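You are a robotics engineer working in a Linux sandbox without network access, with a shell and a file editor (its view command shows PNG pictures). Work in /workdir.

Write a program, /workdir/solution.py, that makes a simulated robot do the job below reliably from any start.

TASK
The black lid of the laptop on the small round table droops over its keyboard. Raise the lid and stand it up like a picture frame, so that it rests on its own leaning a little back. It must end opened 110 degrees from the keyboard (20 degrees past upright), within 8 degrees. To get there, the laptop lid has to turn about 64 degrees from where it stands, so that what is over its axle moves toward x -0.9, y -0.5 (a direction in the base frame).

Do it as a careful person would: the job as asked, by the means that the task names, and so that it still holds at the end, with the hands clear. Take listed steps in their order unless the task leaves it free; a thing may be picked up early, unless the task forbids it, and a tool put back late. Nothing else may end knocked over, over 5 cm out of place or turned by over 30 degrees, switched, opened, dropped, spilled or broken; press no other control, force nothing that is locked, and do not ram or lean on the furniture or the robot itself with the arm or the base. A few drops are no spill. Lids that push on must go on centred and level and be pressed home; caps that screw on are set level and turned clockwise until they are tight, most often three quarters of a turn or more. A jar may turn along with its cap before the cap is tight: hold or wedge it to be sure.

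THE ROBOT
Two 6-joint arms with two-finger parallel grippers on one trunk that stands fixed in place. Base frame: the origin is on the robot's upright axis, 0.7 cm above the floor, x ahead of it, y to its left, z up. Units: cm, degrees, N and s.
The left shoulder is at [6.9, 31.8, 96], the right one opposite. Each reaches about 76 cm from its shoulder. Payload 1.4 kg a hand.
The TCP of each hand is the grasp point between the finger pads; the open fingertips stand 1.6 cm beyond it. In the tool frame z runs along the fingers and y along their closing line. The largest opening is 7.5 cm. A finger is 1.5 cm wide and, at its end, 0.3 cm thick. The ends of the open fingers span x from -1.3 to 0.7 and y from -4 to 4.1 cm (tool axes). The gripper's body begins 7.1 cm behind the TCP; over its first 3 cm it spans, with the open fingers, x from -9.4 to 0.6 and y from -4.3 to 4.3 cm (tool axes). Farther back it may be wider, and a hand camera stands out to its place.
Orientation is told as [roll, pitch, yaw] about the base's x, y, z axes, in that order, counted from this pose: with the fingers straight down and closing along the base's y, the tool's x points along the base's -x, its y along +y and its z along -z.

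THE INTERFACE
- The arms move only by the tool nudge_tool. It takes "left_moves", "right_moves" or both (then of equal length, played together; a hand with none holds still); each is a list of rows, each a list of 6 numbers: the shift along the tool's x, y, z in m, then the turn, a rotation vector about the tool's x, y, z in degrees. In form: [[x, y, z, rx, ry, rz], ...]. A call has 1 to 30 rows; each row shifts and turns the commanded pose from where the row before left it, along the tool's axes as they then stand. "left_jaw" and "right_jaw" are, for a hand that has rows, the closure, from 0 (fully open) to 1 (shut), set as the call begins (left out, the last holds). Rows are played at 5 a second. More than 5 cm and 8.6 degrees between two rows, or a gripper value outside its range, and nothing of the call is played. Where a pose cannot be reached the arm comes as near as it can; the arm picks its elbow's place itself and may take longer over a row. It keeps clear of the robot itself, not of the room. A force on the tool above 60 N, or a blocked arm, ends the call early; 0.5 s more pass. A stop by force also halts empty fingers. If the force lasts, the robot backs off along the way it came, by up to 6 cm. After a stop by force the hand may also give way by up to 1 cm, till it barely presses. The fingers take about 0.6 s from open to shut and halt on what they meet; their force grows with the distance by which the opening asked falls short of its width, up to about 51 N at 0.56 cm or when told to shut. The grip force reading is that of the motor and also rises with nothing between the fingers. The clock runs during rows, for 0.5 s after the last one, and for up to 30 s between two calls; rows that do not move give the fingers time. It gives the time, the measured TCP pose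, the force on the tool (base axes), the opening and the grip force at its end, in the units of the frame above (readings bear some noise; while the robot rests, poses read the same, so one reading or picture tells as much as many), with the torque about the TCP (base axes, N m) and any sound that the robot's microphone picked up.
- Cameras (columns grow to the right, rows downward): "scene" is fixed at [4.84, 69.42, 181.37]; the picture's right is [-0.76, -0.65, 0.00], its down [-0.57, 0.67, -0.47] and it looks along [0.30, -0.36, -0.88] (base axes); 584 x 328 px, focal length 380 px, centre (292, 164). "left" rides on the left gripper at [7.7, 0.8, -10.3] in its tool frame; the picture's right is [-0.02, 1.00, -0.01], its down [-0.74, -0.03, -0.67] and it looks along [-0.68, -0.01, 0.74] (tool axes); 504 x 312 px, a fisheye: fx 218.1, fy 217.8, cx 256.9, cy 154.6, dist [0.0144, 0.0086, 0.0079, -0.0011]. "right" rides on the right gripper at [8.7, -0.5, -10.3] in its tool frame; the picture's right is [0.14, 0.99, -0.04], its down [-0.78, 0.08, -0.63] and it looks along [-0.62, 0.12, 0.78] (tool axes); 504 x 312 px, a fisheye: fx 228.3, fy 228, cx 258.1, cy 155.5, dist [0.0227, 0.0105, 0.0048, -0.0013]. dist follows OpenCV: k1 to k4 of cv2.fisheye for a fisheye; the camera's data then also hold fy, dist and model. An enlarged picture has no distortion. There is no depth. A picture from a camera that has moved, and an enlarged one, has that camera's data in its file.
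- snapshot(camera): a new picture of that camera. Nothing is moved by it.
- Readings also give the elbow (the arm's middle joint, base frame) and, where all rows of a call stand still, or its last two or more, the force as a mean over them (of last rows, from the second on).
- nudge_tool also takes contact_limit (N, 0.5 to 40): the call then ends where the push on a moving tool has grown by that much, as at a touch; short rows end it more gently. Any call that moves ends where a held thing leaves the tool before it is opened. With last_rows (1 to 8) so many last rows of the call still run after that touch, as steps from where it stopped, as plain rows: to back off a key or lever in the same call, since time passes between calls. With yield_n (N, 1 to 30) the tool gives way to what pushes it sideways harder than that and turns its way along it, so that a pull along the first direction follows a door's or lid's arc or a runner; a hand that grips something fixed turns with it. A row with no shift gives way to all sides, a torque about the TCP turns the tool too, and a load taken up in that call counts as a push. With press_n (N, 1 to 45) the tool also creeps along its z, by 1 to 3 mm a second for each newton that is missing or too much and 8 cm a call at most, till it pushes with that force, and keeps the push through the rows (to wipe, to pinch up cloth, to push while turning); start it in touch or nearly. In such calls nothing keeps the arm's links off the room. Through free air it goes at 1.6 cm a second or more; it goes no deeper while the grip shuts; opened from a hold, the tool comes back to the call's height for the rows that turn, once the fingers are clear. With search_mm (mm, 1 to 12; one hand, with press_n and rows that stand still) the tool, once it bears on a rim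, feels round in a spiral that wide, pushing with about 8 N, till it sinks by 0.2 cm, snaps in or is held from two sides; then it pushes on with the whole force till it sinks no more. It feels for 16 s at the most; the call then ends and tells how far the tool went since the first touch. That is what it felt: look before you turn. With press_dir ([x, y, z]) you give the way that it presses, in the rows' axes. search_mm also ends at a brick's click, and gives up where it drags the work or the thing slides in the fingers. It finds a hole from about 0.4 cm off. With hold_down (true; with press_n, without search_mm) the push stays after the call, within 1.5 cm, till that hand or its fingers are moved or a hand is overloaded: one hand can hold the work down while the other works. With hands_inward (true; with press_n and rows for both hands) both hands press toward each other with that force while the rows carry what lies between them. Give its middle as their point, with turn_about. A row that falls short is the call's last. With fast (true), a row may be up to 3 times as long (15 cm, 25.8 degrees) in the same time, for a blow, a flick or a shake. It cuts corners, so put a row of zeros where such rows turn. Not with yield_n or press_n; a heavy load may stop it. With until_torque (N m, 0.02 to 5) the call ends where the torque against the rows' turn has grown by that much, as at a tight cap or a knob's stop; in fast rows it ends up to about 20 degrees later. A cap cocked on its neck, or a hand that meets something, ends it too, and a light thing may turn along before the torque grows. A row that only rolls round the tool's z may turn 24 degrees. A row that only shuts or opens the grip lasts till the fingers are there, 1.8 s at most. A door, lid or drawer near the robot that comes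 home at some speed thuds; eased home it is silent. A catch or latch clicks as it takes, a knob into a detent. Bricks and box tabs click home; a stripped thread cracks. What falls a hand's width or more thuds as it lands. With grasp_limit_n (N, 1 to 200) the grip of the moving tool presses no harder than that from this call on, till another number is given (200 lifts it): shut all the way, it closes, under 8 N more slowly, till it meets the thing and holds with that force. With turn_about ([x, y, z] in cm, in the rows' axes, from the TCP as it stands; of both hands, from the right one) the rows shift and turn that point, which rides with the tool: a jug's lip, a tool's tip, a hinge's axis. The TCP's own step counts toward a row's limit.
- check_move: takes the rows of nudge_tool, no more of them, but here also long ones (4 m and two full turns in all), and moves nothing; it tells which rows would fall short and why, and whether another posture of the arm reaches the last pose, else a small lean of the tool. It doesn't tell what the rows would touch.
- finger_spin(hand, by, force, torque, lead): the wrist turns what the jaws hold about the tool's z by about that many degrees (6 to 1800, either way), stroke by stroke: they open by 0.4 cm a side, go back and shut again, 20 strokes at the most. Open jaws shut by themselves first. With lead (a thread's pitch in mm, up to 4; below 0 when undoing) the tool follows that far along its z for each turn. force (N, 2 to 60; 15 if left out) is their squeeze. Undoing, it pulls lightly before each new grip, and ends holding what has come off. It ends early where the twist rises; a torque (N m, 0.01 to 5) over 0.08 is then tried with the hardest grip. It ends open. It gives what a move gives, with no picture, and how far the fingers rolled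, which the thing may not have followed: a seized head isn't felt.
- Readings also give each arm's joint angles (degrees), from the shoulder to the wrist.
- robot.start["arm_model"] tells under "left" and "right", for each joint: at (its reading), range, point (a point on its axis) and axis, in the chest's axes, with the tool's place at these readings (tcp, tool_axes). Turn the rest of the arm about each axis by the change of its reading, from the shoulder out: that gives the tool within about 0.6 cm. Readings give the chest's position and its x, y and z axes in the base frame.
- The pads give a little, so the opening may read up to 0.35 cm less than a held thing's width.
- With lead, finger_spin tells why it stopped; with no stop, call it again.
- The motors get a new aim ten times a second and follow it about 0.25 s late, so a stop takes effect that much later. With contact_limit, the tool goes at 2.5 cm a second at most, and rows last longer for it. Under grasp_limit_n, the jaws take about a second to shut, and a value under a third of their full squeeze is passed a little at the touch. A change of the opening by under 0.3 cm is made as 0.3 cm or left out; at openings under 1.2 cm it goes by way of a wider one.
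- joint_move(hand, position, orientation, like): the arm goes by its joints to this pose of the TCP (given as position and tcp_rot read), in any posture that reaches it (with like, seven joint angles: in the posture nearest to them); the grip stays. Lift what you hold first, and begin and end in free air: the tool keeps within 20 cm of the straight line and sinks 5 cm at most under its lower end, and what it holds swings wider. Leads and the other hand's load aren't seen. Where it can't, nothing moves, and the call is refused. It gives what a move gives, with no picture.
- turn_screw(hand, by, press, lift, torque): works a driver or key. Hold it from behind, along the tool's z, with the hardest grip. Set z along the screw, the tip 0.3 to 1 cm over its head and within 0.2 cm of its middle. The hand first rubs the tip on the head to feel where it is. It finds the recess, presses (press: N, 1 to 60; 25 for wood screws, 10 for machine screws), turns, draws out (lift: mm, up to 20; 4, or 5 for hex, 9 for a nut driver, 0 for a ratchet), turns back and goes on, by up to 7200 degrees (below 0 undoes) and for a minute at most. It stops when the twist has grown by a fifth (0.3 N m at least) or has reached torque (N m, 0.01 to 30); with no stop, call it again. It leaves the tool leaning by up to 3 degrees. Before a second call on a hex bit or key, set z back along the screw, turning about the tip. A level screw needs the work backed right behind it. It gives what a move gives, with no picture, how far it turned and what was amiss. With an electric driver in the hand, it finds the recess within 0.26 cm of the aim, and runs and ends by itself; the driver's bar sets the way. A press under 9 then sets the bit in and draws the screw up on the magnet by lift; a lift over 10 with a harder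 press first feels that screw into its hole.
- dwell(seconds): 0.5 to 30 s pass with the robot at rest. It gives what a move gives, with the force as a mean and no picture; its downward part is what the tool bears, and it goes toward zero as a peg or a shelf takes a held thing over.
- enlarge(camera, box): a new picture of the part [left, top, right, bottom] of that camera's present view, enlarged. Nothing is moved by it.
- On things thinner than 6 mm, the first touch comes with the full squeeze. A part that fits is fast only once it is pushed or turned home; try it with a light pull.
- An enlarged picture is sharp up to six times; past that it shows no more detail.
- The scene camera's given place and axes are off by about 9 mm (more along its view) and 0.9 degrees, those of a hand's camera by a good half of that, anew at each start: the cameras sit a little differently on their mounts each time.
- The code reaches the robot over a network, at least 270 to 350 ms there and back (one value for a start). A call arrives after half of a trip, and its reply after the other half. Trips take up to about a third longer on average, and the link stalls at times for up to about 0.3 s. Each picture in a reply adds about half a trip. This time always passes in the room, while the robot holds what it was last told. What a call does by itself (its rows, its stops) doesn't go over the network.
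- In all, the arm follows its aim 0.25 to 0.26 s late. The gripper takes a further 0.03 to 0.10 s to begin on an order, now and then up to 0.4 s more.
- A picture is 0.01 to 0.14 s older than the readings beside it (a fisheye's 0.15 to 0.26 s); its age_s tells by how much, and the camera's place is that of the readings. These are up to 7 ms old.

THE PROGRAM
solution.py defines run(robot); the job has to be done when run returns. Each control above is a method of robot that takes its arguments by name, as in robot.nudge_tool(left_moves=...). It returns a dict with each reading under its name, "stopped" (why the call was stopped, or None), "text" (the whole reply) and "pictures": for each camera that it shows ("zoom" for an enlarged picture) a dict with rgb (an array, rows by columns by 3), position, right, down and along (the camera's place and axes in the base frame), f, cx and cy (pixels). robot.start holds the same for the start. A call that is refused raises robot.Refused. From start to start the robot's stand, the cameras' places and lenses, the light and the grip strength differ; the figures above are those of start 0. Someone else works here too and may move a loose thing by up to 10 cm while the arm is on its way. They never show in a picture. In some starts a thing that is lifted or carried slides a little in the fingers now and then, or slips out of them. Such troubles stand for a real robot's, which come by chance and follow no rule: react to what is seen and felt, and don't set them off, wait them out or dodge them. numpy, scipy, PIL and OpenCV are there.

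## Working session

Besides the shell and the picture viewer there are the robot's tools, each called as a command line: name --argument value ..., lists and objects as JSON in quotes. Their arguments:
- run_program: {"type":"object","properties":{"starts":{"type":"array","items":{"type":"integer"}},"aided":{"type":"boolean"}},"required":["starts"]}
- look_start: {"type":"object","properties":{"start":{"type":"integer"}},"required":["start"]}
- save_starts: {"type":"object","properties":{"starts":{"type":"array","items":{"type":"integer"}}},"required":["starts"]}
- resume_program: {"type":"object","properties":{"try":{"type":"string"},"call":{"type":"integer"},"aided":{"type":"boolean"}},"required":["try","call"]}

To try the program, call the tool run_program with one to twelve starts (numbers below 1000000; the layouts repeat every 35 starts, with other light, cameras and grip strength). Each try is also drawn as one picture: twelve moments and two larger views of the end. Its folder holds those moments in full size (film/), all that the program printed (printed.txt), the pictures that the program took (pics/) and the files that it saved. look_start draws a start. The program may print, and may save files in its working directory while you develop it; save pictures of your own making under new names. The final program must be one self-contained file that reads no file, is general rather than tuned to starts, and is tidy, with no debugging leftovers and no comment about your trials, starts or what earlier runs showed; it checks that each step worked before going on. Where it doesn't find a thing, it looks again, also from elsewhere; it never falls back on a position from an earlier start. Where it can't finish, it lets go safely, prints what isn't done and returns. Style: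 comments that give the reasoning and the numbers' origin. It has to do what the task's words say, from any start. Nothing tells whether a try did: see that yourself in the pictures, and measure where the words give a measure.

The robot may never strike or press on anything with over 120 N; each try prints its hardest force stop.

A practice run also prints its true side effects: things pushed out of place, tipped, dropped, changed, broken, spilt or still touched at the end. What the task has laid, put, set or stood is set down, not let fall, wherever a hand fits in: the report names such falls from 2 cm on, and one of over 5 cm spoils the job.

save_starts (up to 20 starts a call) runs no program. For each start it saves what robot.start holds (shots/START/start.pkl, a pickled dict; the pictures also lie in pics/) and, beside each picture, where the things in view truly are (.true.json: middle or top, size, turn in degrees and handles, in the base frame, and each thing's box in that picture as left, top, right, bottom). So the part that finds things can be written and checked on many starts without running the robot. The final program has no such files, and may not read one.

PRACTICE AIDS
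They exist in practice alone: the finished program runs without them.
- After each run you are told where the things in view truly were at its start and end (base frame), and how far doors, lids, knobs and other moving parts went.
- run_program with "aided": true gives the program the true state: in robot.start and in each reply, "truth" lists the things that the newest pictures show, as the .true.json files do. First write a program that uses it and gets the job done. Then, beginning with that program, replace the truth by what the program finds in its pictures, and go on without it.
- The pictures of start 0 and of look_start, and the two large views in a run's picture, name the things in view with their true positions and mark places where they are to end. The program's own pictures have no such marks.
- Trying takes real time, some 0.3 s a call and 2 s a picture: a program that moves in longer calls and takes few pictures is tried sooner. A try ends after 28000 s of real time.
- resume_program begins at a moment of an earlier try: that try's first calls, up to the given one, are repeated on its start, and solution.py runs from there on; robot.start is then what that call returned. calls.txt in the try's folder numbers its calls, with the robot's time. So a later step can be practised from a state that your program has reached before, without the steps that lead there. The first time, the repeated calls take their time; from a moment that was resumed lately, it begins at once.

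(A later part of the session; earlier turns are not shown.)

```bash
cd /workdir && sed -n '4,22p' runs/039_start42/log.txt | sed 's/ w7.5 0.0 F//; s/\] \[.*/]/; s/  */ /g' | awk 'NR%2'; grep -m8 "^drag" runs/039_start44/log.txt | sed 's/ w7.5 0.0 F//; s/\] \[.*/]/; s/  */ /g'; python an4.py 039_start42 9 4 3 "['left']" 0
```

```text
drag d 0 s 58 H 2 D 0 rise 0 [4. 1. 2.]
drag d 10 s 56 H 3 D 0 rise 11 [4. 4. 2.]
drag d 11 s 56 H 7 D 8 rise 14 [ 6. 6. 10.]
drag d 10 s 56 H 11 D 16 rise 12 [ 8. 6. 15.]
drag d 11 s 54 H 12 D 22 rise 11 [15. 8. 15.]
sight 14(-20 2)-2 err [-0.1 0.9 0.4 -1.4 -0.6] shares [0.9 0.94 0.82]
seated f 139 h -110 z 9 w0.0 0.0 F [ 1. -0. 3.]
wedge s 180 heave 3 sh 100 lag 39 f -12 h 2 z -3 w0.0 0.0 F [-1. 2. 1.]
wedge s 180 heave 9 sh 100 lag 38 f -11 h 2 z -3 w0.0 0.0 F [-1. 1. 1.]
wedge s 180 heave 15 sh 100 lag 35 f -11 h 2 z -3 w0.0 0.0 F [-1. 2. 0.]
drag d 0 s 39 H 2 D 0 rise 0 [9. 3. 1.]
drag d 0 s 38 H 2 D 0 rise -0 [10. 5. 1.]
drag d 14 s 37 H 4 D 0 rise 5 [7. 5. 0.]
drag d 29 s 36 H 5 D 0 rise 10 [9. 5. 3.]
drag d 42 s 36 H 6 D 4 rise 2 [2. 4. 3.]
drag d 45 s 36 H 4 D 3 rise 1 [8. 5. 3.]
drag d 74 s 35 H 4 D 3 rise -11 [ 1. 2. -5.]
drag d 97 s 34 H 2 D 2 rise -13 [5. 1. 0.]
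5 n2 
6 n2 L q[-7 -3 77 62 122 -62] lag[0 0 0 -1 0 -0] st1 F[-2 0 -2] 
7 n2 L q[-2 0 75 59 123 -64] lag[0 0 0 0 0 -0] st0 F[2 0 2] 
8 n5 L q[-6 22 58 64 104 -69] lag[0 1 -1 1 0 -0] st1 F[-6 0 -5] 
9 n5 L q[-10 44 41 70 86 -74] lag[0 1 0 0 0 -0] st1 F[-14 -3 -6] 
10 n4 L q[-10 54 37 69 85 -74] lag[0 1 -1 1 0 0] st1 F[-13 -3 -4] 
11 n3 L q[-9 60 32 69 85 -73] lag[0 2 -2 1 0 0] st1 F[-13 -1 -2] 
```

```bash
cd /workdir && ls && wc -l src/*.py && cat src/1_head.py src/3_arm.py
```

```text
__pycache__
aided.py
an1.py
an2.py
an3.py
an4.py
batch.py
build.py
cal.py
core.py
core_hook.py
core_old.py
core_v3.py
core_v4.py
core_v5.py
dev.py
e1.py
e2.py
e3.py
e4.py
e5.py
e6.py
ed.py
exp1.py
exp2.py
exp3.py
exp4.py
exp5.py
exp6.py
eyes.py
final.py
final_v1.py
geo.py
job.py
job_hook.py
job_old.py
job_ratchet.py
job_v3.py
job_v4.py
job_v5.py
kin.py
lever.py
lib.py
ov.py
photo.py
pics
rect.py
replay.py
runs
s1.py
s2.py
sheet.py
sheet2.py
sheet3.py
shots
sim.py
solution.py
src
st10.py
st11.py
st12.py
st13.py
st14.py
st15.py
st16.py
st17.py
st18.py
st19.py
st20.py
st21.py
st22.py
st4.py
st5.py
st6.py
st7.py
st8.py
st9.py
start0
study1.py
study2.py
study3.py
t.py
tab.py
top.py
tr.py
try1.py
try2.py
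wrap.py
   97 src/1_head.py
  190 src/2_see.py
  263 src/3_arm.py
  468 src/4_job.py
 1018 total
"""Stand the drooping lid of a laptop up at 110 degrees.

The laptop lies loose with the back of its lid toward the robot, and its hinge may take several times
the 1 N m that the weight of its base can answer. So it is opened as a person would open it: a right
fingertip holds the palm rest down while the left hand draws the lid's top edge back. Two things help
where the left hand cannot get its fingers well behind that edge. The right hand first wedges the lid
up from beneath. If that is not enough, the laptop is drawn nearer, and put back once it is open.

Units are cm, degrees, N and N m. Places on the laptop are given in its own frame: from the middle of
the hinge, x toward the front edge of its base, y along the hinge to the robot's left, and z up.
"""
from collections import namedtuple
from contextlib import contextmanager, suppress

import cv2
import numpy as np
from scipy.optimize import least_squares
from scipy.spatial.transform import Rotation

LOG = lambda *a, **k: None
P = {}  # LOG(
GOAL, TOLERANCE = 110., 8.
UP = np.array([0., 0., 1.])

# The laptop's build, as measured in close pictures. The screen and the back of the lid lie a little
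# off the plane through the hinge's axis. Boxes are given by two corners, the lid's in its own axes.
LID_LENGTH, HALF_WIDTH, SCREEN, BACK, BASE_DEPTH, BASE_HEIGHT = 22.2, 14.8, .4, .9, 22.9, 1.5
LID = np.array([[-.2, -HALF_WIDTH, SCREEN], [LID_LENGTH, HALF_WIDTH, BACK]])
BASE = np.array([[.1, -HALF_WIDTH, -BASE_HEIGHT], [BASE_DEPTH, HALF_WIDTH, 0]])
DECK = np.array([[.1, -HALF_WIDTH, -.001], [BASE_DEPTH, HALF_WIDTH, 0]])
KEYS = np.array([[2.35, -13.55, 0], [13.35, 13.55, .001]])
CENTRE = np.array([BASE_DEPTH / 2, 0, 0])
# Where the right fingertip bears: on the palm rest, between the keys and the cable at the front edge.
SEAT = np.array([14.5, -11, 0])


class Halted(Exception):
    """A step cannot go on. The hands draw back, and the job goes on from what is then seen."""


class GivenUp(Exception):
    """The job cannot be finished."""


def turn(axis, degrees):
    """The rotation matrix about a unit axis."""
    x, y, z = axis
    cross, angle = np.array([[0, -z, y], [z, 0, -x], [-y, x, 0]]), np.radians(degrees)
    return np.eye(3) + np.sin(angle) * cross + (1 - np.cos(angle)) * cross @ cross


def degrees_of(rotation):
    return Rotation.from_matrix(rotation).as_rotvec(degrees=True)


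def unit(vectors):
    return vectors / np.linalg.norm(vectors, axis=-1, keepdims=True)


def bearing(point):
    return np.degrees(np.arctan2(point[1], point[0]))


def lid_axes(angle):
    """The lid's axes in the laptop's frame, as rows: up the lid, along the hinge, out of its back."""
    return turn([0, 1, 0], angle)


class Laptop:
    """Where the hinge is, which way the laptop faces, and how far its lid is open."""

    def __init__(self, hinge, yaw, angle):
        self.hinge, self.yaw, self.angle = np.array(hinge, float), yaw, angle
        self.axes = turn(UP, yaw)

    @classmethod
    def of(cls, numbers):
        return cls(numbers[:3], *numbers[3:5])

    def numbers(self):
        return np.r_[self.hinge, self.yaw, self.angle]

    def world(self, points):
        return self.hinge + np.asarray(points) @ self.axes.T

    def local(self, points):
        return (np.asarray(points) - self.hinge) @ self.axes

    def middle(self):
        """Halfway between the centres of base and lid: the point for a camera to look at."""
        return self.world((CENTRE + LID_LENGTH / 2 * lid_axes(self.angle)[0]) / 2)

    def opened(self, angle):
        return Laptop(self.hinge, self.yaw, angle)

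    def shifted(self, shift):
        return Laptop(self.world(shift), self.yaw, self.angle)
# --------------------------------------------------------------------------------------------- arms

JOINTS = [0, 1, 3, 4, 5, 6]  # the third of the seven readings never moves
# The joints give like springs, so a hand pushes by being aimed beyond what it touches. These rates
# (N m a radian) come from the force readings set against how far the joints then lag.
STIFFNESS = np.array([80., 80., 80., 10., 10., 10.])
FLEX = .075  # the links bend by this share of the lag on top of it, unseen by the motors
MAX_STRAIN = 37.5  # lag in cm plus half the lag in degrees; from about 40 an arm counts as blocked
OPEN = 7.5
FULL_GRIP = 200  # lifts the limit on the grip


class Arm:
    """An arm's kinematics and give. Its postures are arrays of the six joint angles."""

    def __init__(self, start, side):
        self.side, self.mirror = side, -1 if side == 'left' else 1
        model = start['arm_model'][side]
        chest, axes = np.array(start['chest position']), np.array(start['chest axes'])
        self.at = np.array(model['at'])[JOINTS]
        self.points = np.array(model['point'])[JOINTS] @ axes + chest
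        self.axes = unit(np.array(model['axis'])[JOINTS] @ axes)
        self.tcp = np.array(model['tcp']) @ axes + chest
        self.tool = Rotation.from_matrix((np.array(model['tool_axes']) @ axes).T).as_matrix()
        # Margins leave the joints room to push, and keep the elbow from stretching or folding fully.
        low, high = np.array(model['range'])[JOINTS].T
        self.low, self.high = low + [8, 8, 22, 8, 8, 8], high - [8, 8, 27, 18, 8, 3]
        self.aim = self.at.copy()
        self.read(start)

    def read(self, reply):
        self.joints = np.array(reply[self.side + '_joint angles'])[JOINTS]
        self.width = reply[self.side + '_width']
        self.force = np.array(reply[self.side + '_contact_force'])
        self.torque = np.array(reply[self.side + '_wrist_torque'])

    def chain(self, q):
        """The TCP, the tool's axes as columns, and a point and the axis of each joint."""
        rot, shift, points, axes = np.eye(3), np.zeros(3), [], []
        for point, axis, angle in zip(self.points, self.axes, q - self.at):
            points.append(rot @ point + shift)
            axes.append(rot @ axis)
            step = turn(axis, angle)
            shift, rot = shift + rot @ (point - step @ point), rot @ step
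        return rot @ self.tcp + shift, rot @ self.tool, np.array(points), np.array(axes)

    def pose(self, q):
        return self.chain(q)[:2]

    def place(self, q, on_tool=(0, 0, 0)):
        p, r = self.pose(q)
        return p + np.asarray(on_tool) @ r.T

    def bent(self):
        """The posture that the arm truly has under its load."""
        return self.joints - FLEX * (self.aim - self.joints)

    def balls(self, q, opening):
        """Centres and radii of balls that cover the fingers, the gripper, its camera and the forearm."""
        points = self.chain(q)[2]
        finger = np.array([[0, 0, 1, .8], [-1.5, 0, -2.5, 2], [-1.5, 1.4, -7, 2.5], [-7.5, 1.4, -7, 2.5]])
        finger[:, 1] += opening / 2
        hand = np.vstack([finger, finger * [1, -1, 1, 1],
                          [[-4.5, 0, -12, 3.5], [-4.5, 0, -17, 3.5], [4, 0, -12, 1], [9, 0, -11.8, 2.5]]])
        links = np.vstack([np.linspace(points[2], points[3], 5), (points[3] + points[4]) / 2])
        return np.vstack([self.place(q, hand[:, :3]), links]), np.r_[hand[:, 3], [4] * len(links)]

    def solve(self, errors, seed, hold=.01):
        """The posture near the seed that makes the errors least."""
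        seed = np.asarray(seed, float)
        return least_squares(lambda q: np.r_[errors(q), hold * (q - seed)], np.clip(seed, self.low + .1, self.high - .1),
                             bounds=(self.low, self.high), xtol=1e-4, ftol=1e-4).x

    def reach(self, point, rot, seed, on_tool=(0, 0, 0), cm_per_degree=.1):
        def errors(q):
            p, r = self.pose(q)
            return np.r_[p + r @ on_tool - point, cm_per_degree * degrees_of(rot.T @ r)]
        return self.solve(errors, seed, .001)

    def shifted(self, q, shift):
        p, r = self.pose(q)
        return self.reach(p + shift, r, q)

    def lead(self, q, point, force, moment=(0, 0, 0)):
        """How far beyond a posture the joints must be aimed to put this load on that point."""
        _, _, points, axes = self.chain(q)
        torques = np.sum(axes * (np.cross((point - points) / 100, force) + moment), axis=1)
        return np.degrees(torques / STIFFNESS) * (1 + FLEX)

    def strain(self, aim):
        (p0, r0), (p1, r1) = self.pose(self.joints), self.pose(aim)
        return np.linalg.norm(p1 - p0) + np.linalg.norm(degrees_of(r0.T @ r1)) / 2

    def share(self, q, lead):
        """The share of a lead that the arm can give without counting as blocked."""
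        return next((share for share in np.linspace(1, 0, 41) if self.strain(q + share * lead) <= MAX_STRAIN), 0.)

    def pushing(self, q, on_tool, force):
        lead = self.lead(q, self.place(q, on_tool), force)
        return q + self.share(q, lead) * lead

    def went_slack(self):
        """Has the robot dropped a far aim? The shoulder then bears much less than its lag would give."""
        lag = (self.aim - self.joints)[1]
        borne = -self.lead(self.joints, self.place(self.joints), self.force, self.torque)[1]
        return self.strain(self.aim) > 25 and lag > 7 and borne < .3 * lag


class Rig:
    """Both arms, moved together by their joints."""

    def __init__(self, robot):
        self.robot = robot
        self.left, self.right = Arm(robot.start, 'left'), Arm(robot.start, 'right')

    def move(self, goals, jaws=None, step=3., wait=0, **options):
        """Aim each arm at its goal, in rows of at most step cm and 2.2 times as many degrees."""
        count = 1
        while True:
            paths = {arm: [arm.pose(q) for q in np.linspace(arm.aim, goal, count + 1)] for arm, goal in goals.items()}
            rows = {arm: np.array([[*(r0.T @ (p1 - p0) / 100), *degrees_of(r0.T @ r1)]
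                                   for (p0, r0), (p1, r1) in zip(path, path[1:])] + [[0] * 6] * wait)
                    for arm, path in paths.items()}
            longest = (np.linalg.norm(np.vstack(list(rows.values())).reshape(-1, 2, 3), axis=2) * [100, 1 / 2.2]).max()
            if longest <= step:
                break
            count = max(count + 1, int(count * longest / step))
        for arm, opening in (jaws or {}).items():
            options[arm.side + '_jaw'] = float(np.clip(1 - opening / OPEN, 0, 1))
        for first in range(0, count + wait, 30):
            moves = {arm.side + '_moves': rows[arm][first:first + 30].tolist() for arm in goals}
            reply = self.robot.nudge_tool(**moves, **options)
            if reply['stopped']:
                break
        for arm in (self.left, self.right):
            arm.read(reply)
            arm.aim = goals.get(arm, arm.aim)
        if reply['stopped'] or any(arm.went_slack() for arm in goals):
            for arm in goals:  # a stop puts the aim where the hand is
                arm.aim = arm.joints + np.clip(FLEX * (arm.aim - arm.joints), -2, 2)
            raise Halted(reply['stopped'] or 'the arms went slack')


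# ----------------------------------------------------------------------------------- hand postures

# From the laptop's middle, along and across the robot's line to it. From so high up most of the lid
# stands against the table, and the two cameras see it from behind and from the side.
EYES = dict(left=[-21, 18, 46], right=[-16, -32, 39])
CAMERA = np.array([9, 0, -11.8])  # the middle of a hand camera's housing, in tool axes
FINGERTIP = np.array([0, 0, 1.6])
# The right hand as a wedge under the lid: stage, opening, yaw, pitch, roll. It goes in lying flat,
# low enough for a lid at 45 degrees. With its tip kept on the seat it then rolls upright and opens,
# so that the top corner of the gripper, its heel, rises.
WEDGE = np.array([[0, 0, 74, 26, 68], [2, 0, 76, 36, 32], [3, 0, 82, 39, 13],
                  [4, 4, 85, 39, 12], [5, OPEN, 86, 39, 11], [6, OPEN, 88, 42, 2]])
MAX_SKEW = 77  # any flatter, and the far finger lands on the lid's back instead of behind its edge


def pointing(laptop, yaw, pitch, roll):
    """Tool axes with the fingers turned left of the laptop's x by yaw, and down by pitch."""
    return Rotation.from_euler('ZYZ', [laptop.yaw + yaw, 90 + pitch, roll], degrees=True).as_matrix()


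def view_pose(arm, target, aside=(0, 0, 0)):
    """Show the target in the part of the hand's picture that lies beside the shut fingers."""
    eye = target + turn(UP, bearing(target)) @ np.add(EYES[arm.side], aside)

    def errors(q):
        p, r = arm.pose(q)
        camera = p + r @ CAMERA
        return np.r_[.3 * (camera - eye), 40 * (unit((target - camera) @ r) - [-.4, .49 * arm.mirror, .775])]
    return arm.solve(errors, [20, 10, 70, 50, 90, -60])


def lower_tip(opening):
    return np.array([.7, -opening / 2 - .25, 1.6])


def heel(opening):
    return np.array([-9.4, max(4.3, opening / 2 + 2.8), -7])


def wedge_pose(arm, laptop, stage, spot, seed=(5, 70, 45, 20, 45, 25)):
    """The posture and opening for a stage of the wedge, with the camera kept off the table and the lid."""
    opening, yaw, pitch, roll = (np.interp(stage, WEDGE[:, 0], column) for column in WEDGE.T[1:])
    wanted, tip = pointing(laptop, yaw, pitch, roll), lower_tip(opening)

    def errors(q):
        p, r = arm.pose(q)
        _, across, up = r @ (CAMERA - tip) @ laptop.axes
        return np.r_[2 * (p + r @ tip - laptop.world(spot)), 30 * (r[2, 1] - wanted[2, 1]),
                     [5, 5, 10] * (r[:, 2] - wanted[:, 2]), 3 * max(0, 2.4 - up), max(0, across + 9)]
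    return arm.solve(errors, seed, .002), opening


def backstop_pose(arm, laptop, behind, height):
    """Shut fingers pointing at the rear edge of the base, steeper where the arm would be cramped."""
    return arm.reach(laptop.world([-behind, -10, height]), pointing(laptop, -20, 30, 90),
                     [35, 60, 90, -30, 97, -85], FINGERTIP, cm_per_degree=.02)


def pad_normal(arm, rot):
    """From the far finger, which goes behind the lid, toward the near one."""
    return rot[:, 1] * arm.mirror


def skew_of(arm, rot, laptop):
    """The angle between the pads and the lid. A far or low lid can only be taken askew."""
    along, _, normal = lid_axes(laptop.angle) @ (pad_normal(arm, rot) @ laptop.axes)
    return np.degrees(np.arctan2(-along, normal))


def bite(arm, skew, shut=0):
    """Where the lid's edge lies on the far pad: 3.5 cm in, or as deep as the near finger allows.

    At shut 0 the jaws are wide open; at 1 the near fingertip touches the lid's back.
    """
    skew, thickness = np.radians(np.clip(skew, 5, MAX_SKEW - 1)), BACK - SCREEN
    depth = min(3.5, OPEN / np.tan(skew) - thickness / np.sin(skew))
    opening = OPEN + shut * (depth * np.tan(skew) + thickness / np.cos(skew) - OPEN)
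    return FINGERTIP + [-.3, -arm.mirror * opening / 2, -depth]


def hook_pose(arm, laptop, across, seed=(25, 65, 30, 50, 88, -65), shut=0, wrist=62, least=15):
    """The posture astride the lid's top edge with the skew nearest to least, and that skew.

    The wrist is bent no further than given, since it must be aimed further still to pull.
    """
    edge = [LID_LENGTH, across, SCREEN] @ lid_axes(laptop.angle)

    def errors(q):
        p, r = arm.pose(q)
        skew = skew_of(arm, r, laptop)
        return np.r_[[10, 2, 10] * (laptop.local(p + r @ bite(arm, skew, shut)) - edge),
                     [30, 3] * (laptop.axes[:, 1] @ r[:, 1:]), .05 * (skew - least), .5 * max(0, q[3] - wrist)]
    q = arm.solve(errors, seed)
    return q, skew_of(arm, arm.pose(q)[1], laptop)


def hauling(arm, q, laptop, ahead, torque, shut, slid):
    """How a hand astride the lid puts a torque on it: aim, share of the torque given, shove and grip.

    A skewed pad would slide off the edge, so the hand also pushes down along the lid, enough to keep
    its force within a friction cone of 17 degrees, or a wider one where the arm is too weak for that.
    Shut fingers add a couple between the far pad and the near tip, which spares the soft wrist.
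    """
    along, hinge, normal = lid_axes(laptop.angle)
    skew = skew_of(arm, arm.pose(q)[1], laptop)
    pad = bite(arm, skew, shut)
    span = np.hypot(2 * pad[1], FINGERTIP[2] - pad[2]) / 100
    couple = np.clip(np.interp(skew, [35, 55, 68], [.55, .45, 0]) * (torque - 1.5) / span, 3, 40) * (shut == 1)
    force = (torque - couple * span) * 100 / LID_LENGTH
    for cone in range(17, 36, 3):
        inward = 2 + max((force + couple + 3) * np.tan(np.radians(skew + ahead - cone)), .7 * force) + np.clip(6 * slid, 0, 6)
        if shut < 1:
            inward = min(inward, (force + 3) * np.tan(np.radians(min(80, skew + 10))))
        push = force * normal - inward * along
        lead = arm.lead(q, arm.place(q, pad), laptop.axes @ push, -couple * span * laptop.axes @ hinge)
        share = arm.share(q, lead)
        if share == 1:
            break
    grip = ((force + 2 * couple) * np.cos(np.radians(skew)) + inward * np.sin(np.radians(skew))) / 2
    return q + share * lead, share, -push[0], float(max(8, grip)) if shut == 1 else FULL_GRIP
```

```bash
cd /workdir && cat src/4_job.py
```

```text
# ---------------------------------------------------------------------------------- getting about

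TRUNK = np.array([[-12, -36, 0], [12, 36, 102]])
# The other things stand left of the laptop's own place: tall ones beside it, low ones nearer by.
CLUTTER = np.array([[[2, 16, 0], [40, 60, 34]], [[-16, 16, 0], [40, 60, 9]]])
ASIDES = ([0, 0, 0], [-6, -6, 0], [6, -8, -5], [0, 8, 3])  # other viewpoints, for a look that fails
WELL_SEEN = 1.5 * CHANCE


def box_distance(points, box):
    beyond = np.maximum(box[0] - points, points - box[1])
    return np.linalg.norm(np.maximum(beyond, 0), axis=1) + np.minimum(beyond.max(axis=1), 0)


def apart(a, b):
    return np.linalg.norm(a.world(CENTRE) - b.world(CENTRE))


class Watcher(Rig):
    """Keeps track of the laptop, and takes the hands past it."""

    def __init__(self, robot):
        super().__init__(robot)
        table = find_table(robot.start['pictures'].values())
        # Until it has been seen, a laptop with an upright lid in mid-table stands in for it.
        self.laptop = self.home = Laptop(table + BASE_HEIGHT * UP, bearing(table), 90)
        self.slips = {}
        self.seat = None  # where the right fingertip rests, while that hand is inside the laptop

    def other(self, arm):
        return self.left if arm is self.right else self.right

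    def travel(self, arm, goal, opening=0):
        """Go straight if that is clear of everything by 3 cm, else by way of one or two sampled postures."""
        other = self.other(arm)
        others, sizes = other.balls(other.joints, other.width)

        def room(q):
            centres, radii = arm.balls(q, max(opening, arm.width))
            local = self.laptop.local(centres)
            return np.min([box_distance(local @ lid_axes(self.laptop.angle).T, LID), local[:, 2],
                           box_distance(centres, TRUNK), *(box_distance(self.home.local(centres), box) for box in CLUTTER),
                           (np.linalg.norm(centres[:, None] - others, axis=2) - sizes).min(axis=1)] - radii)

        def clear(a, b):
            return all(room(q) > need for q in np.linspace(a, b, 2 + int(np.abs(b - a).max() / 4)))

        start = arm.aim
        need = min(3, room(start) - .3, room(goal) - .3)
        spread = np.random.default_rng(0).normal(size=(600, 6)) * np.linspace(0, 1, 600)[:, None] ** .5
        outward, inward = [start], [goal]
        for q in np.clip((start + goal) / 2 + spread * [30, 40, 50, 50, 40, 40], arm.low, arm.high):
            pairs = []
            if clear(q, start):
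                outward.append(q)
                pairs += [(q, b) for b in inward]
            if clear(q, goal):
                inward.append(q)
                pairs += [(a, q) for a in outward]
            way = next((pair for pair in pairs if clear(*pair)), None)
            if way:
                for stop in (*way, goal):
                    if stop is not arm.aim:
                        self.move({arm: stop}, {arm: opening})
                return
        raise Halted(f'the {arm.side} hand finds no clear way')

    def sight(self, arms, anew=False):
        """The laptop as the scene camera and these hands now show it, or None if they do not.

        Its height and the cameras' slips are found anew only at first, when both hands are free.
        """
        views = {}
        for name, arm in [('scene', None)] + [(arm.side, arm) for arm in arms]:
            picture = self.robot.snapshot(camera=name)['pictures'][name]
            pivot, doubt = (arm.place(arm.joints), HAND_DOUBT) if arm else (np.array(picture['position']), SCENE_DOUBT)
            known = (np.zeros(7), doubt) if anew else (self.slips[name], doubt / 4)
            views[name] = View(picture, self.laptop.middle(), pivot, *known)
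        search = (44, np.arange(36, 90, 6), 3) if anew else (20, np.arange(self.home.angle - 6, 130, 6), .01)
        fit = locate(list(views.values()), self.laptop, *search)
        LOG(self, 'sight', views=views, fit=fit)
        if max(fit.shares[1:]) < WELL_SEEN:
            return None
        if anew:
            self.slips = dict(zip(views, fit.slips))
        return fit.laptop

    def observe(self, anew=False):
        """Draw the free hands back and look; if that fails, look from elsewhere."""
        arms = [self.right, self.left] if self.seat is None else [self.left]
        for aside in ASIDES:
            for arm in arms:
                self.travel(arm, view_pose(arm, self.laptop.middle(), aside))
            seen = self.sight(arms, anew)
            if seen:
                self.laptop, self.home = seen, seen if anew else self.home
                return
        raise GivenUp('the laptop cannot be made out')

    def approach(self, arm, goal, opening=0):
        """Travel, and let the other hand see whether someone has moved the laptop meanwhile."""
        before = self.laptop

        def moved(seen):  # the bounds are about three times the scatter of a look
            return not seen or apart(seen, before) > 1.7 or abs(seen.yaw - before.yaw) > 4

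        self.travel(arm, goal, opening)
        if self.seat is None and moved(self.sight([self.other(arm)])):
            self.observe()
            if moved(self.laptop):
                self.home = Laptop.of(self.home.numbers() + self.laptop.numbers() - before.numbers())
                raise Halted('the laptop has been moved')
            self.laptop = before
            self.travel(arm, goal, opening)


# -------------------------------------------------------------------------------------------- steps

# From the seat: the right hand comes in from the side, over the laptop's plug and under its lid.
WAY_IN = ([-4, -14, 11], [-2, -10, 4.5], [-.5, -4, 3], [0, 0, 1.7])
WAY_OUT = ([0, -3, 3], [-2, -15, 10])
PULL_ACROSS, PULL_WRIST = -8, 56  # pulling nearly in line with the seat does not twist the laptop round


class Hands(Watcher):
    """What the hands do to the laptop. Each step lets go of it again, also when it is halted."""

    def tip(self, laptop):
        return laptop.local(self.right.place(self.right.bent(), lower_tip(self.right.width)))

    def seated(self, stage=0, lift=0):
        return wedge_pose(self.right, self.laptop, stage, (SEAT if self.seat is None else self.seat) + lift * UP)[0]

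    def pressing(self, force, stage=0, opening=0):
        return self.right.pushing(self.seated(stage), lower_tip(opening), self.laptop.axes @ force)

    def enter(self):
        """Set the right fingertip on the palm rest, and feel how high that is."""
        right = self.right
        outside, *way = (right.shifted(self.seated(), self.laptop.axes @ offset) for offset in WAY_IN)
        self.approach(right, outside)
        self.seat = SEAT
        try:
            for q in way:
                self.move({right: q}, step=1.7)
            self.move({right: self.pressing([0, 0, -10])}, step=1.5, wait=1)
            tip = self.tip(self.laptop)
            LOG(self, 'seated', f=tip[0] * 10, h=tip[1] * 10, z=tip[2] * 10)
            if np.abs(tip - SEAT).max() > 3:
                raise Halted('the fingertip has not found the palm rest')
        except Halted:
            self.leave()
            raise
        self.seat = np.r_[SEAT[:2], tip[2]]

    def relieve(self):
        """Take the load off the fingertip before lifting it, or it would drag the laptop along."""
        self.move({self.right: self.pressing([0, 0, -2])}, step=2)
        self.move({self.right: self.seated(lift=1.5)})

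    def leave(self):
        for offset in WAY_OUT:
            self.move({self.right: self.right.shifted(self.seated(), self.laptop.axes @ offset)}, step=2)
        self.seat = None

    def wedge(self):
        """Prise the lid up with the right hand's heel; tells whether the hand got through its stroke.

        The push on the sloping screen would shove the laptop toward the robot, so the left fingers
        back its rear edge.
        """
        left, right, laptop = self.left, self.right, self.laptop
        backstop = backstop_pose(left, laptop, 0, -1.4)
        # The stroke begins at the stage where the heel is still just clear of the screen.
        stages = list(np.arange(6, np.interp(laptop.angle, [46, 54, 62], [1.6, 2.8, 3.6]), -.2))
        self.travel(left, backstop_pose(left, laptop, 4, 4))
        try:
            for height in (0, -2.5):  # down to the table, so as not to slide over the thin base
                self.move({left: backstop_pose(left, laptop, 2.5, height)}, step=1.5)
            self.move({right: self.seated(min(stages[-1] - .1, 3), .7), left: backstop}, step=2)
            q, heave, trim, waited = self.seated(stages[-1]), 0., np.zeros(3), 0
            while waited < 12:
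                q, opening = wedge_pose(right, laptop, stages[-1], self.seat, q)
                tip, top = right.place(q, [lower_tip(opening), heel(opening)])
                angle = bearing(laptop.local(top)[::2])
                normal = laptop.axes @ lid_axes(angle)[2]
                trim[2] = -12 - .7 * heave  # the tip bears down harder than the heel lifts
                lead = right.lead(q, tip, laptop.axes @ trim) + right.lead(q, top, heave * normal)
                share = right.share(q, lead)
                heave *= share
                backing = laptop.axes @ [max(2, .85 * heave - 4), 0, -4]  # the shove, less the table's friction
                self.move({right: q + share * lead, left: left.pushing(backstop, FINGERTIP, backing)},
                          {right: opening}, step=1.5, wait=1, grasp_limit_n=FULL_GRIP)
                lag = (top - right.place(right.bent(), heel(opening))) @ normal
                strayed = self.tip(laptop) - self.seat
                self.laptop = laptop.opened(max(angle, laptop.angle))
                LOG(self, 'wedge', s=stages[-1] * 100, heave=heave, sh=share * 100, lag=lag * 10, f=strayed[0] * 10, h=strayed[1] * 10, z=strayed[2] * 10)
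                # The arm gives about 1 cm to 3 N, so this gain takes up a lag in one go.
                heave = max(0, heave + np.clip(3 * lag, -4, 3))
                trim = np.clip(trim - .5 * (strayed - [1.3 * lag, 0, 0]), -6, 6)
                waited += 1 if share == 1 else 4
                if strayed[2] > 1.2 or heave > 27 or len(stages) == 1 and lag < .5:
                    break
                if lag < .8 and len(stages) > 1:
                    stages.pop()
                    waited = 0
        finally:
            self.move({right: self.pressing([0, 0, -4], max(2, stages[-1] - 1.5), 6),
                       left: backstop_pose(left, laptop, 2.5, 0)}, step=2)
            self.move({right: self.seated(2, 1.5), left: backstop_pose(left, laptop, 5, 4)}, {right: 0}, step=2)
            self.move({right: self.seated(lift=1.5)}, step=2)
        return stages[-1] > 5.5

    @contextmanager
    def astride(self, arm, across, **shape):
        """Put the open fingers over the lid's top edge, and take them off it afterward."""
        q, skew = hook_pose(arm, self.laptop, across, **shape)
        rot = arm.pose(q)[1]
        gap, ahead = -pad_normal(arm, rot), rot[:, 2]  # the far finger passes 2 cm clear of the edge
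        self.approach(arm, arm.shifted(q, 2 * gap - 8 * ahead + 2 * UP), OPEN)
        try:
            self.move({arm: arm.shifted(q, 2 * gap - 3 * ahead)}, step=2)
            self.move({arm: arm.shifted(q, 2 * gap + .5 * ahead)}, step=1.5)
            if skew > 55:  # the bite is shallow then: settle till the near finger rests on the lid
                self.move({arm: arm.shifted(q, .7 * gap + 1.2 * ahead - 1.5 * UP)}, step=1.5)
            yield q, skew
        finally:
            q = arm.bent()
            rot = arm.pose(q)[1]
            gap, ahead = -pad_normal(arm, rot) * np.interp(arm.width, [4, 7], [0, 2]), rot[:, 2]
            self.move({arm: q}, step=2, grasp_limit_n=8)  # unload first, so that the hand does not spring
            self.move({arm: arm.shifted(q, gap - ahead)}, {arm: OPEN}, step=2, wait=2, grasp_limit_n=FULL_GRIP)
            self.move({arm: arm.shifted(q, gap - 8 * ahead + 2 * UP)}, step=2)
            LOG(self, 'off')

    def drag(self, arm, way, across):
        """Slide the laptop nearer by its lid's top edge, bearing down on it as much as keeps it flat.

        The right fingertip does the bearing down if it is on its seat, and rides along.
        """
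        laptop, held = self.laptop, self.seat is not None
        with self.astride(arm, across) as (q, skew):
            pad, first, trail = bite(arm, skew), None, []
            pull, most, weight, aimed, done, stuck = 2., 18 if held else 12, 0., 0., 0., 0
            for _ in range(30):
                self.laptop = laptop.shifted([-aimed, -.15 * aimed, 0])  # a little away from the other things
                q, skew = hook_pose(arm, self.laptop, across, q)
                q = arm.shifted(q, arm.pose(q)[1] @ (bite(arm, skew) - pad + [0, 0, 1]))
                goals = {arm: arm.pushing(q, pad, laptop.axes @ [-pull, 0, -3 - .3 * pull - weight * (not held)])}
                if held:  # this press puts the middle of the friction, with the laptop's 13 N, in line with the pull
                    press = np.clip(13 * across / (SEAT[1] - across), 4, 16) + weight
                    goals[self.right] = self.pressing([-max(2, .2 * press) * (aimed > 0), 0, -press])
                self.move(goals, step=1.2, wait=int(first is None))
                here = laptop.local(arm.place(arm.bent(), pad))
                first = here if first is None else first
                stuck = stuck + 1 if pull == most and first[0] - here[0] < done + .15 else 0
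                done, rise = first[0] - here[0], (self.tip(laptop) - self.seat if held else here - first)[2]
                trail = trail + [goals] if rise > .5 else [goals]
                LOG(self, 'drag', d=done * 10, s=skew, H=pull, D=weight, rise=rise * 10)
                if max(rise, abs(here - first)[2]) > 2.5 or done > way - .5 or stuck > 4:
                    break
                # A rising edge means that the laptop is rearing up on its hinge instead of sliding.
                weight = np.clip(weight + np.clip(6 * (rise - .4), -.5, 4), 0, 22)
                pull = np.clip(pull + np.clip(2 * (aimed - done - .3), -2, 2), 2, most)
                aimed = min(aimed + 1.2 * (rise < .8 or weight == 22), done + 3)
            if rise > 1.2:  # set it down gently, the way it came up
                for goals in trail[-2::-1]:
                    self.move(goals, step=1.2)
        if held:
            self.relieve()

    def pull(self, sparing):
        """Draw the lid back to the goal while the right hand holds the base; tells whether it got there.

        The torque is raised or eased so that the lid turns about 3 degrees a move. When sparing, it
        stops where a skewed hold would be apt to slip, since a better one is to be had.
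        """
        left, laptop = self.left, self.laptop

        def felt():
            edge = laptop.local(left.place(left.bent(), [-.3, left.width / 2, bite(left, skew)[2]]))[::2]
            return bearing(edge), np.linalg.norm(edge)

        with self.astride(left, PULL_ACROSS, wrist=PULL_WRIST) as (q, skew):
            rot = left.pose(q)[1]
            self.move({self.right: self.pressing([2, 0, -26])}, step=1.5)
            self.move({left: left.pushing(q, [0, 0, 0], 4 * pad_normal(left, rot) + 3 * rot[:, 2])}, step=1.5, wait=1)
            touched, first = felt()
            LOG(self, 'straddled', skew=skew, est=touched, r=first * 10)
            # Near the goal the felt angle's error stays as it is, so the seen angle can take it out.
            angle = touched if laptop.angle > 90 else laptop.angle
            goal, radius, torque, shut, stuck = GOAL + angle - laptop.angle, first, 0, 0, 0
            for _ in range(60):
                wanted = min(4, goal + 1 - angle)
                ahead = wanted * np.interp(skew, [40, 65], [1, .25])
                if shut or torque > 2 and skew < 52 and angle < 85:
                    shut = min(1, shut + .25)
                q, skew = hook_pose(left, laptop.opened(angle + ahead), PULL_ACROSS, q, shut, PULL_WRIST)
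                aim, share, shove, grip = hauling(left, q, laptop.opened(angle + ahead), ahead, torque, shut, radius - first)
                # 30 N on the seat answer over 4 N m; its friction takes a part of the left hand's shove.
                self.move({left: aim, self.right: self.pressing([np.clip(.45 * shove + 2, 0, 7.5), 0, -30])},
                          {left: 0 if shut == 1 else 2 * bite(left, skew, shut)[1]}, step=1.5, wait=1, grasp_limit_n=grip)
                before, (angle, radius) = angle, felt()
                self.laptop = laptop.opened(angle)
                strayed = self.tip(laptop) - self.seat
                LOG(self, 'pull', j4=left.aim[3], s=skew, T=torque * 10, sh=share * 100, est=angle, r=radius * 10, f=10 * strayed[0], h=10 * strayed[1], z=10 * strayed[2])
                change = np.clip(.16 * (.8 * wanted - angle + before), -.55, .15 if 0 < shut < 1 else .55)
                torque = np.clip(share * torque + change, 0, 6.5)
                stuck = stuck + 1 if angle - before < .5 and (share < 1 or torque == 6.5) else 0
                slipping = abs(radius - LID_LENGTH) > 3.5 or not -1.2 < strayed[2] < 2 or np.abs(strayed).max() > 5
                straining = sparing and torque > np.interp(skew, [45, 52, 70], [7, 3.3, 2.2])
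                if goal - angle < 1 or stuck >= 3 or slipping or straining:
                    break
        self.relieve()
        return goal - angle < TOLERANCE

    def guide(self, end):
        """Pinch the middle of the lid's top edge, and lead the laptop to this place and angle."""
        left, laptop, shape = self.left, self.laptop, dict(wrist=70, least=0)
        with self.astride(left, 0, **shape) as (q, _):
            q = hook_pose(left, laptop, 0, q, 1, **shape)[0]
            self.move({left: q}, {left: 3}, step=1.5)
            self.move({left: q}, {left: 0}, wait=5, grasp_limit_n=35)
            LOG(self, 'pinched')
            if left.width < .2:
                raise Halted('the fingers have missed the lid')
            offset, way = left.bent() - q, end.numbers() - laptop.numbers()
            # The lead begins as 3 N against the table's friction, and then takes up whatever lag is left.
            lead = left.lead(q, laptop.hinge + 8 * UP, 3 * way[:3] / max(1, np.linalg.norm(way[:3])))
            count = 1 + int(np.linalg.norm(way / [2, 2, 2, 5, 5]))
            for share in np.minimum(np.arange(1, count + 8) / count, 1):
                self.laptop = Laptop.of(laptop.numbers() + share * way)
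                q = hook_pose(left, self.laptop, 0, q, 1, **shape)[0]
                self.move({left: q + left.share(q, lead) * lead}, step=.8)
                lead = np.clip(lead + .6 * (q + offset - left.bent()), -15, 15)
                LOG(self, 'guide', **{f'l{i}': v for i, v in enumerate(lead)}, lag=10 * np.linalg.norm(left.place(q + offset) - left.place(left.bent())))
                if share == 1 and np.linalg.norm((left.place(q + offset) - left.place(left.bent()))[:2]) < .4:
                    break


# ---------------------------------------------------------------------------------------------- job

REACH, STRONG_REACH = 72.5, 66  # from the right shoulder to the seat: there it can press with 19 and 25 N
ROOM = 11.5  # how far the laptop is drawn in for a better hold: the table behind it is free that far
GOOD_SKEW = 36  # from here on a pinch holds the stiffest hinge; each cm nearer gains about 2.5 degrees


class Job(Hands):
    """Chooses each step from what the last look showed and from what the hands have found out."""

    def __init__(self, robot):
        super().__init__(robot)
        self.stiff = self.loose = False  # the hinge
        self.sticky = False  # the table
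        self.wedged = self.guided = False
        self.drags = 0

    def skew(self, arm, across, **shape):
        return hook_pose(arm, self.laptop, across, **shape)[1]

    def draw_nearer(self, arm, way, across):
        before = self.laptop
        self.drag(arm, way, across)
        self.observe()
        self.loose = self.seat is None and self.laptop.angle > before.angle + 8
        self.sticky |= apart(self.laptop, before) < .4 * way

    def fetch(self, way):
        """The right hand cannot reach the seat, so the left draws the laptop in alone, turning it to that hand."""
        twist = self.home.yaw - 14 - self.laptop.yaw
        across = (4 if twist > 0 else -6) if self.sticky else np.clip(2 + twist / 4, -3, 4)
        self.draw_nearer(self.left, min(8, way), across)

    def improve_hold(self, way):
        """Draw the laptop nearer. Taking it to one side of its middle steers it, and walks it over a sticky table."""
        twist = self.home.yaw - self.laptop.yaw
        steer = np.clip(twist / 3, -2, 2)
        self.drags += 1
        for across, most in ((2 * steer - 4, 62), (-2, 68), (0, 72), (2, MAX_SKEW - 1)):
            if self.skew(self.left, across) < most:
                if self.seat is None:
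                    self.enter()
                return self.draw_nearer(self.left, min(way, 7 - across), across)
        if self.seat is not None:
            self.leave()
        choices = (steer, -3) if not self.sticky else (4, 2) if twist > 4 else ()
        across = next((across for across in choices if self.skew(self.right, across) < MAX_SKEW), -6)
        self.draw_nearer(self.right, min(way, 7 + across / 2), across)

    def raise_lid(self):
        laptop = self.laptop
        distance = np.linalg.norm(laptop.world(SEAT) - self.right.points[1])
        if distance > REACH and self.seat is None and self.skew(self.left, 0) < MAX_SKEW:
            return self.fetch(distance - REACH + 2)
        skew = self.skew(self.left, PULL_ACROSS, wrist=PULL_WRIST)
        drawn = CENTRE[0] - self.home.local(laptop.world(CENTRE))[0]
        way = max(min(ROOM - drawn, (skew - GOOD_SKEW) / 2.5), distance - STRONG_REACH)
        may_drag = way > 2.5 and self.drags < 4 + 2 * self.sticky
        may_wedge = not self.wedged and skew > (54 if self.stiff else 48) and laptop.angle < 64
        if may_drag and not may_wedge and (self.stiff or skew > 72):
            self.improve_hold(way)
            # Nearer by, the right arm is stronger, so the wedge is worth one more go at the end of the way.
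            self.wedged = apart(self.laptop, self.home) < ROOM - 2.5
            return
        if skew > MAX_SKEW + 1 and not may_wedge:
            raise GivenUp('the left hand cannot get behind the lid')
        if self.seat is None:
            self.enter()
        self.wedged |= may_wedge
        self.stiff |= not (self.wedge() if may_wedge else self.pull(sparing=may_drag))
        if self.laptop.angle > GOAL - TOLERANCE:  # the left hand sees such a lid edge on
            self.leave()
        self.observe()

    def step(self):
        """Do the next thing and look at what came of it; tells whether there was anything to do."""
        laptop, home = self.laptop, self.home
        # A look is good to about 1.5 degrees. While the lid is still to hand, less is put up with.
        short = GOAL - laptop.angle > (TOLERANCE - 1.5 if self.guided else 4.5)
        over = laptop.angle - GOAL > TOLERANCE - 2.5
        if short and not self.loose:
            self.raise_lid()
        elif self.seat is not None:
            self.leave()
            self.observe()
        elif short or over or apart(laptop, home) > 3.8 or abs(laptop.yaw - home.yaw) > 20:
            # The cable on the palm rest slips off when the laptop is drawn in, and is pushed ahead of it on
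            # the way back. Stopping 2.5 cm short keeps both of them within 5 cm of their places.
            self.guided = True
            self.guide(home.shifted([-2.5, 0, 0]).opened(GOAL if short or over else laptop.angle))
            self.observe()
        else:
            return False
        return True

    def work(self):
        for _ in range(2):  # the first look only aims the second
            self.observe(anew=True)
        unsure = False
        for _ in range(20):
            try:
                if unsure:
                    self.observe()
                unsure = False
                if not self.step():
                    return
            except Halted as why:
                print(f'A step was halted: {why}')
                unsure = True
        raise GivenUp('the steps have run out')

    def withdraw(self):
        if self.seat is not None:
            self.leave()
        for arm in (self.left, self.right):
            self.travel(arm, view_pose(arm, self.laptop.middle()))


def run(robot):
    job = Job(robot)
    try:
        job.work()
        print(f'Done: the lid stands at {job.laptop.angle:.0f} degrees.')
    except (GivenUp, Halted, robot.Refused) as why:
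        print(f'Not done: {why}. The lid was last at {job.laptop.angle:.0f} degrees, '
              f'and the laptop {apart(job.laptop, job.home):.0f} cm from its place.')
        with suppress(Halted, robot.Refused):
            job.withdraw()
```

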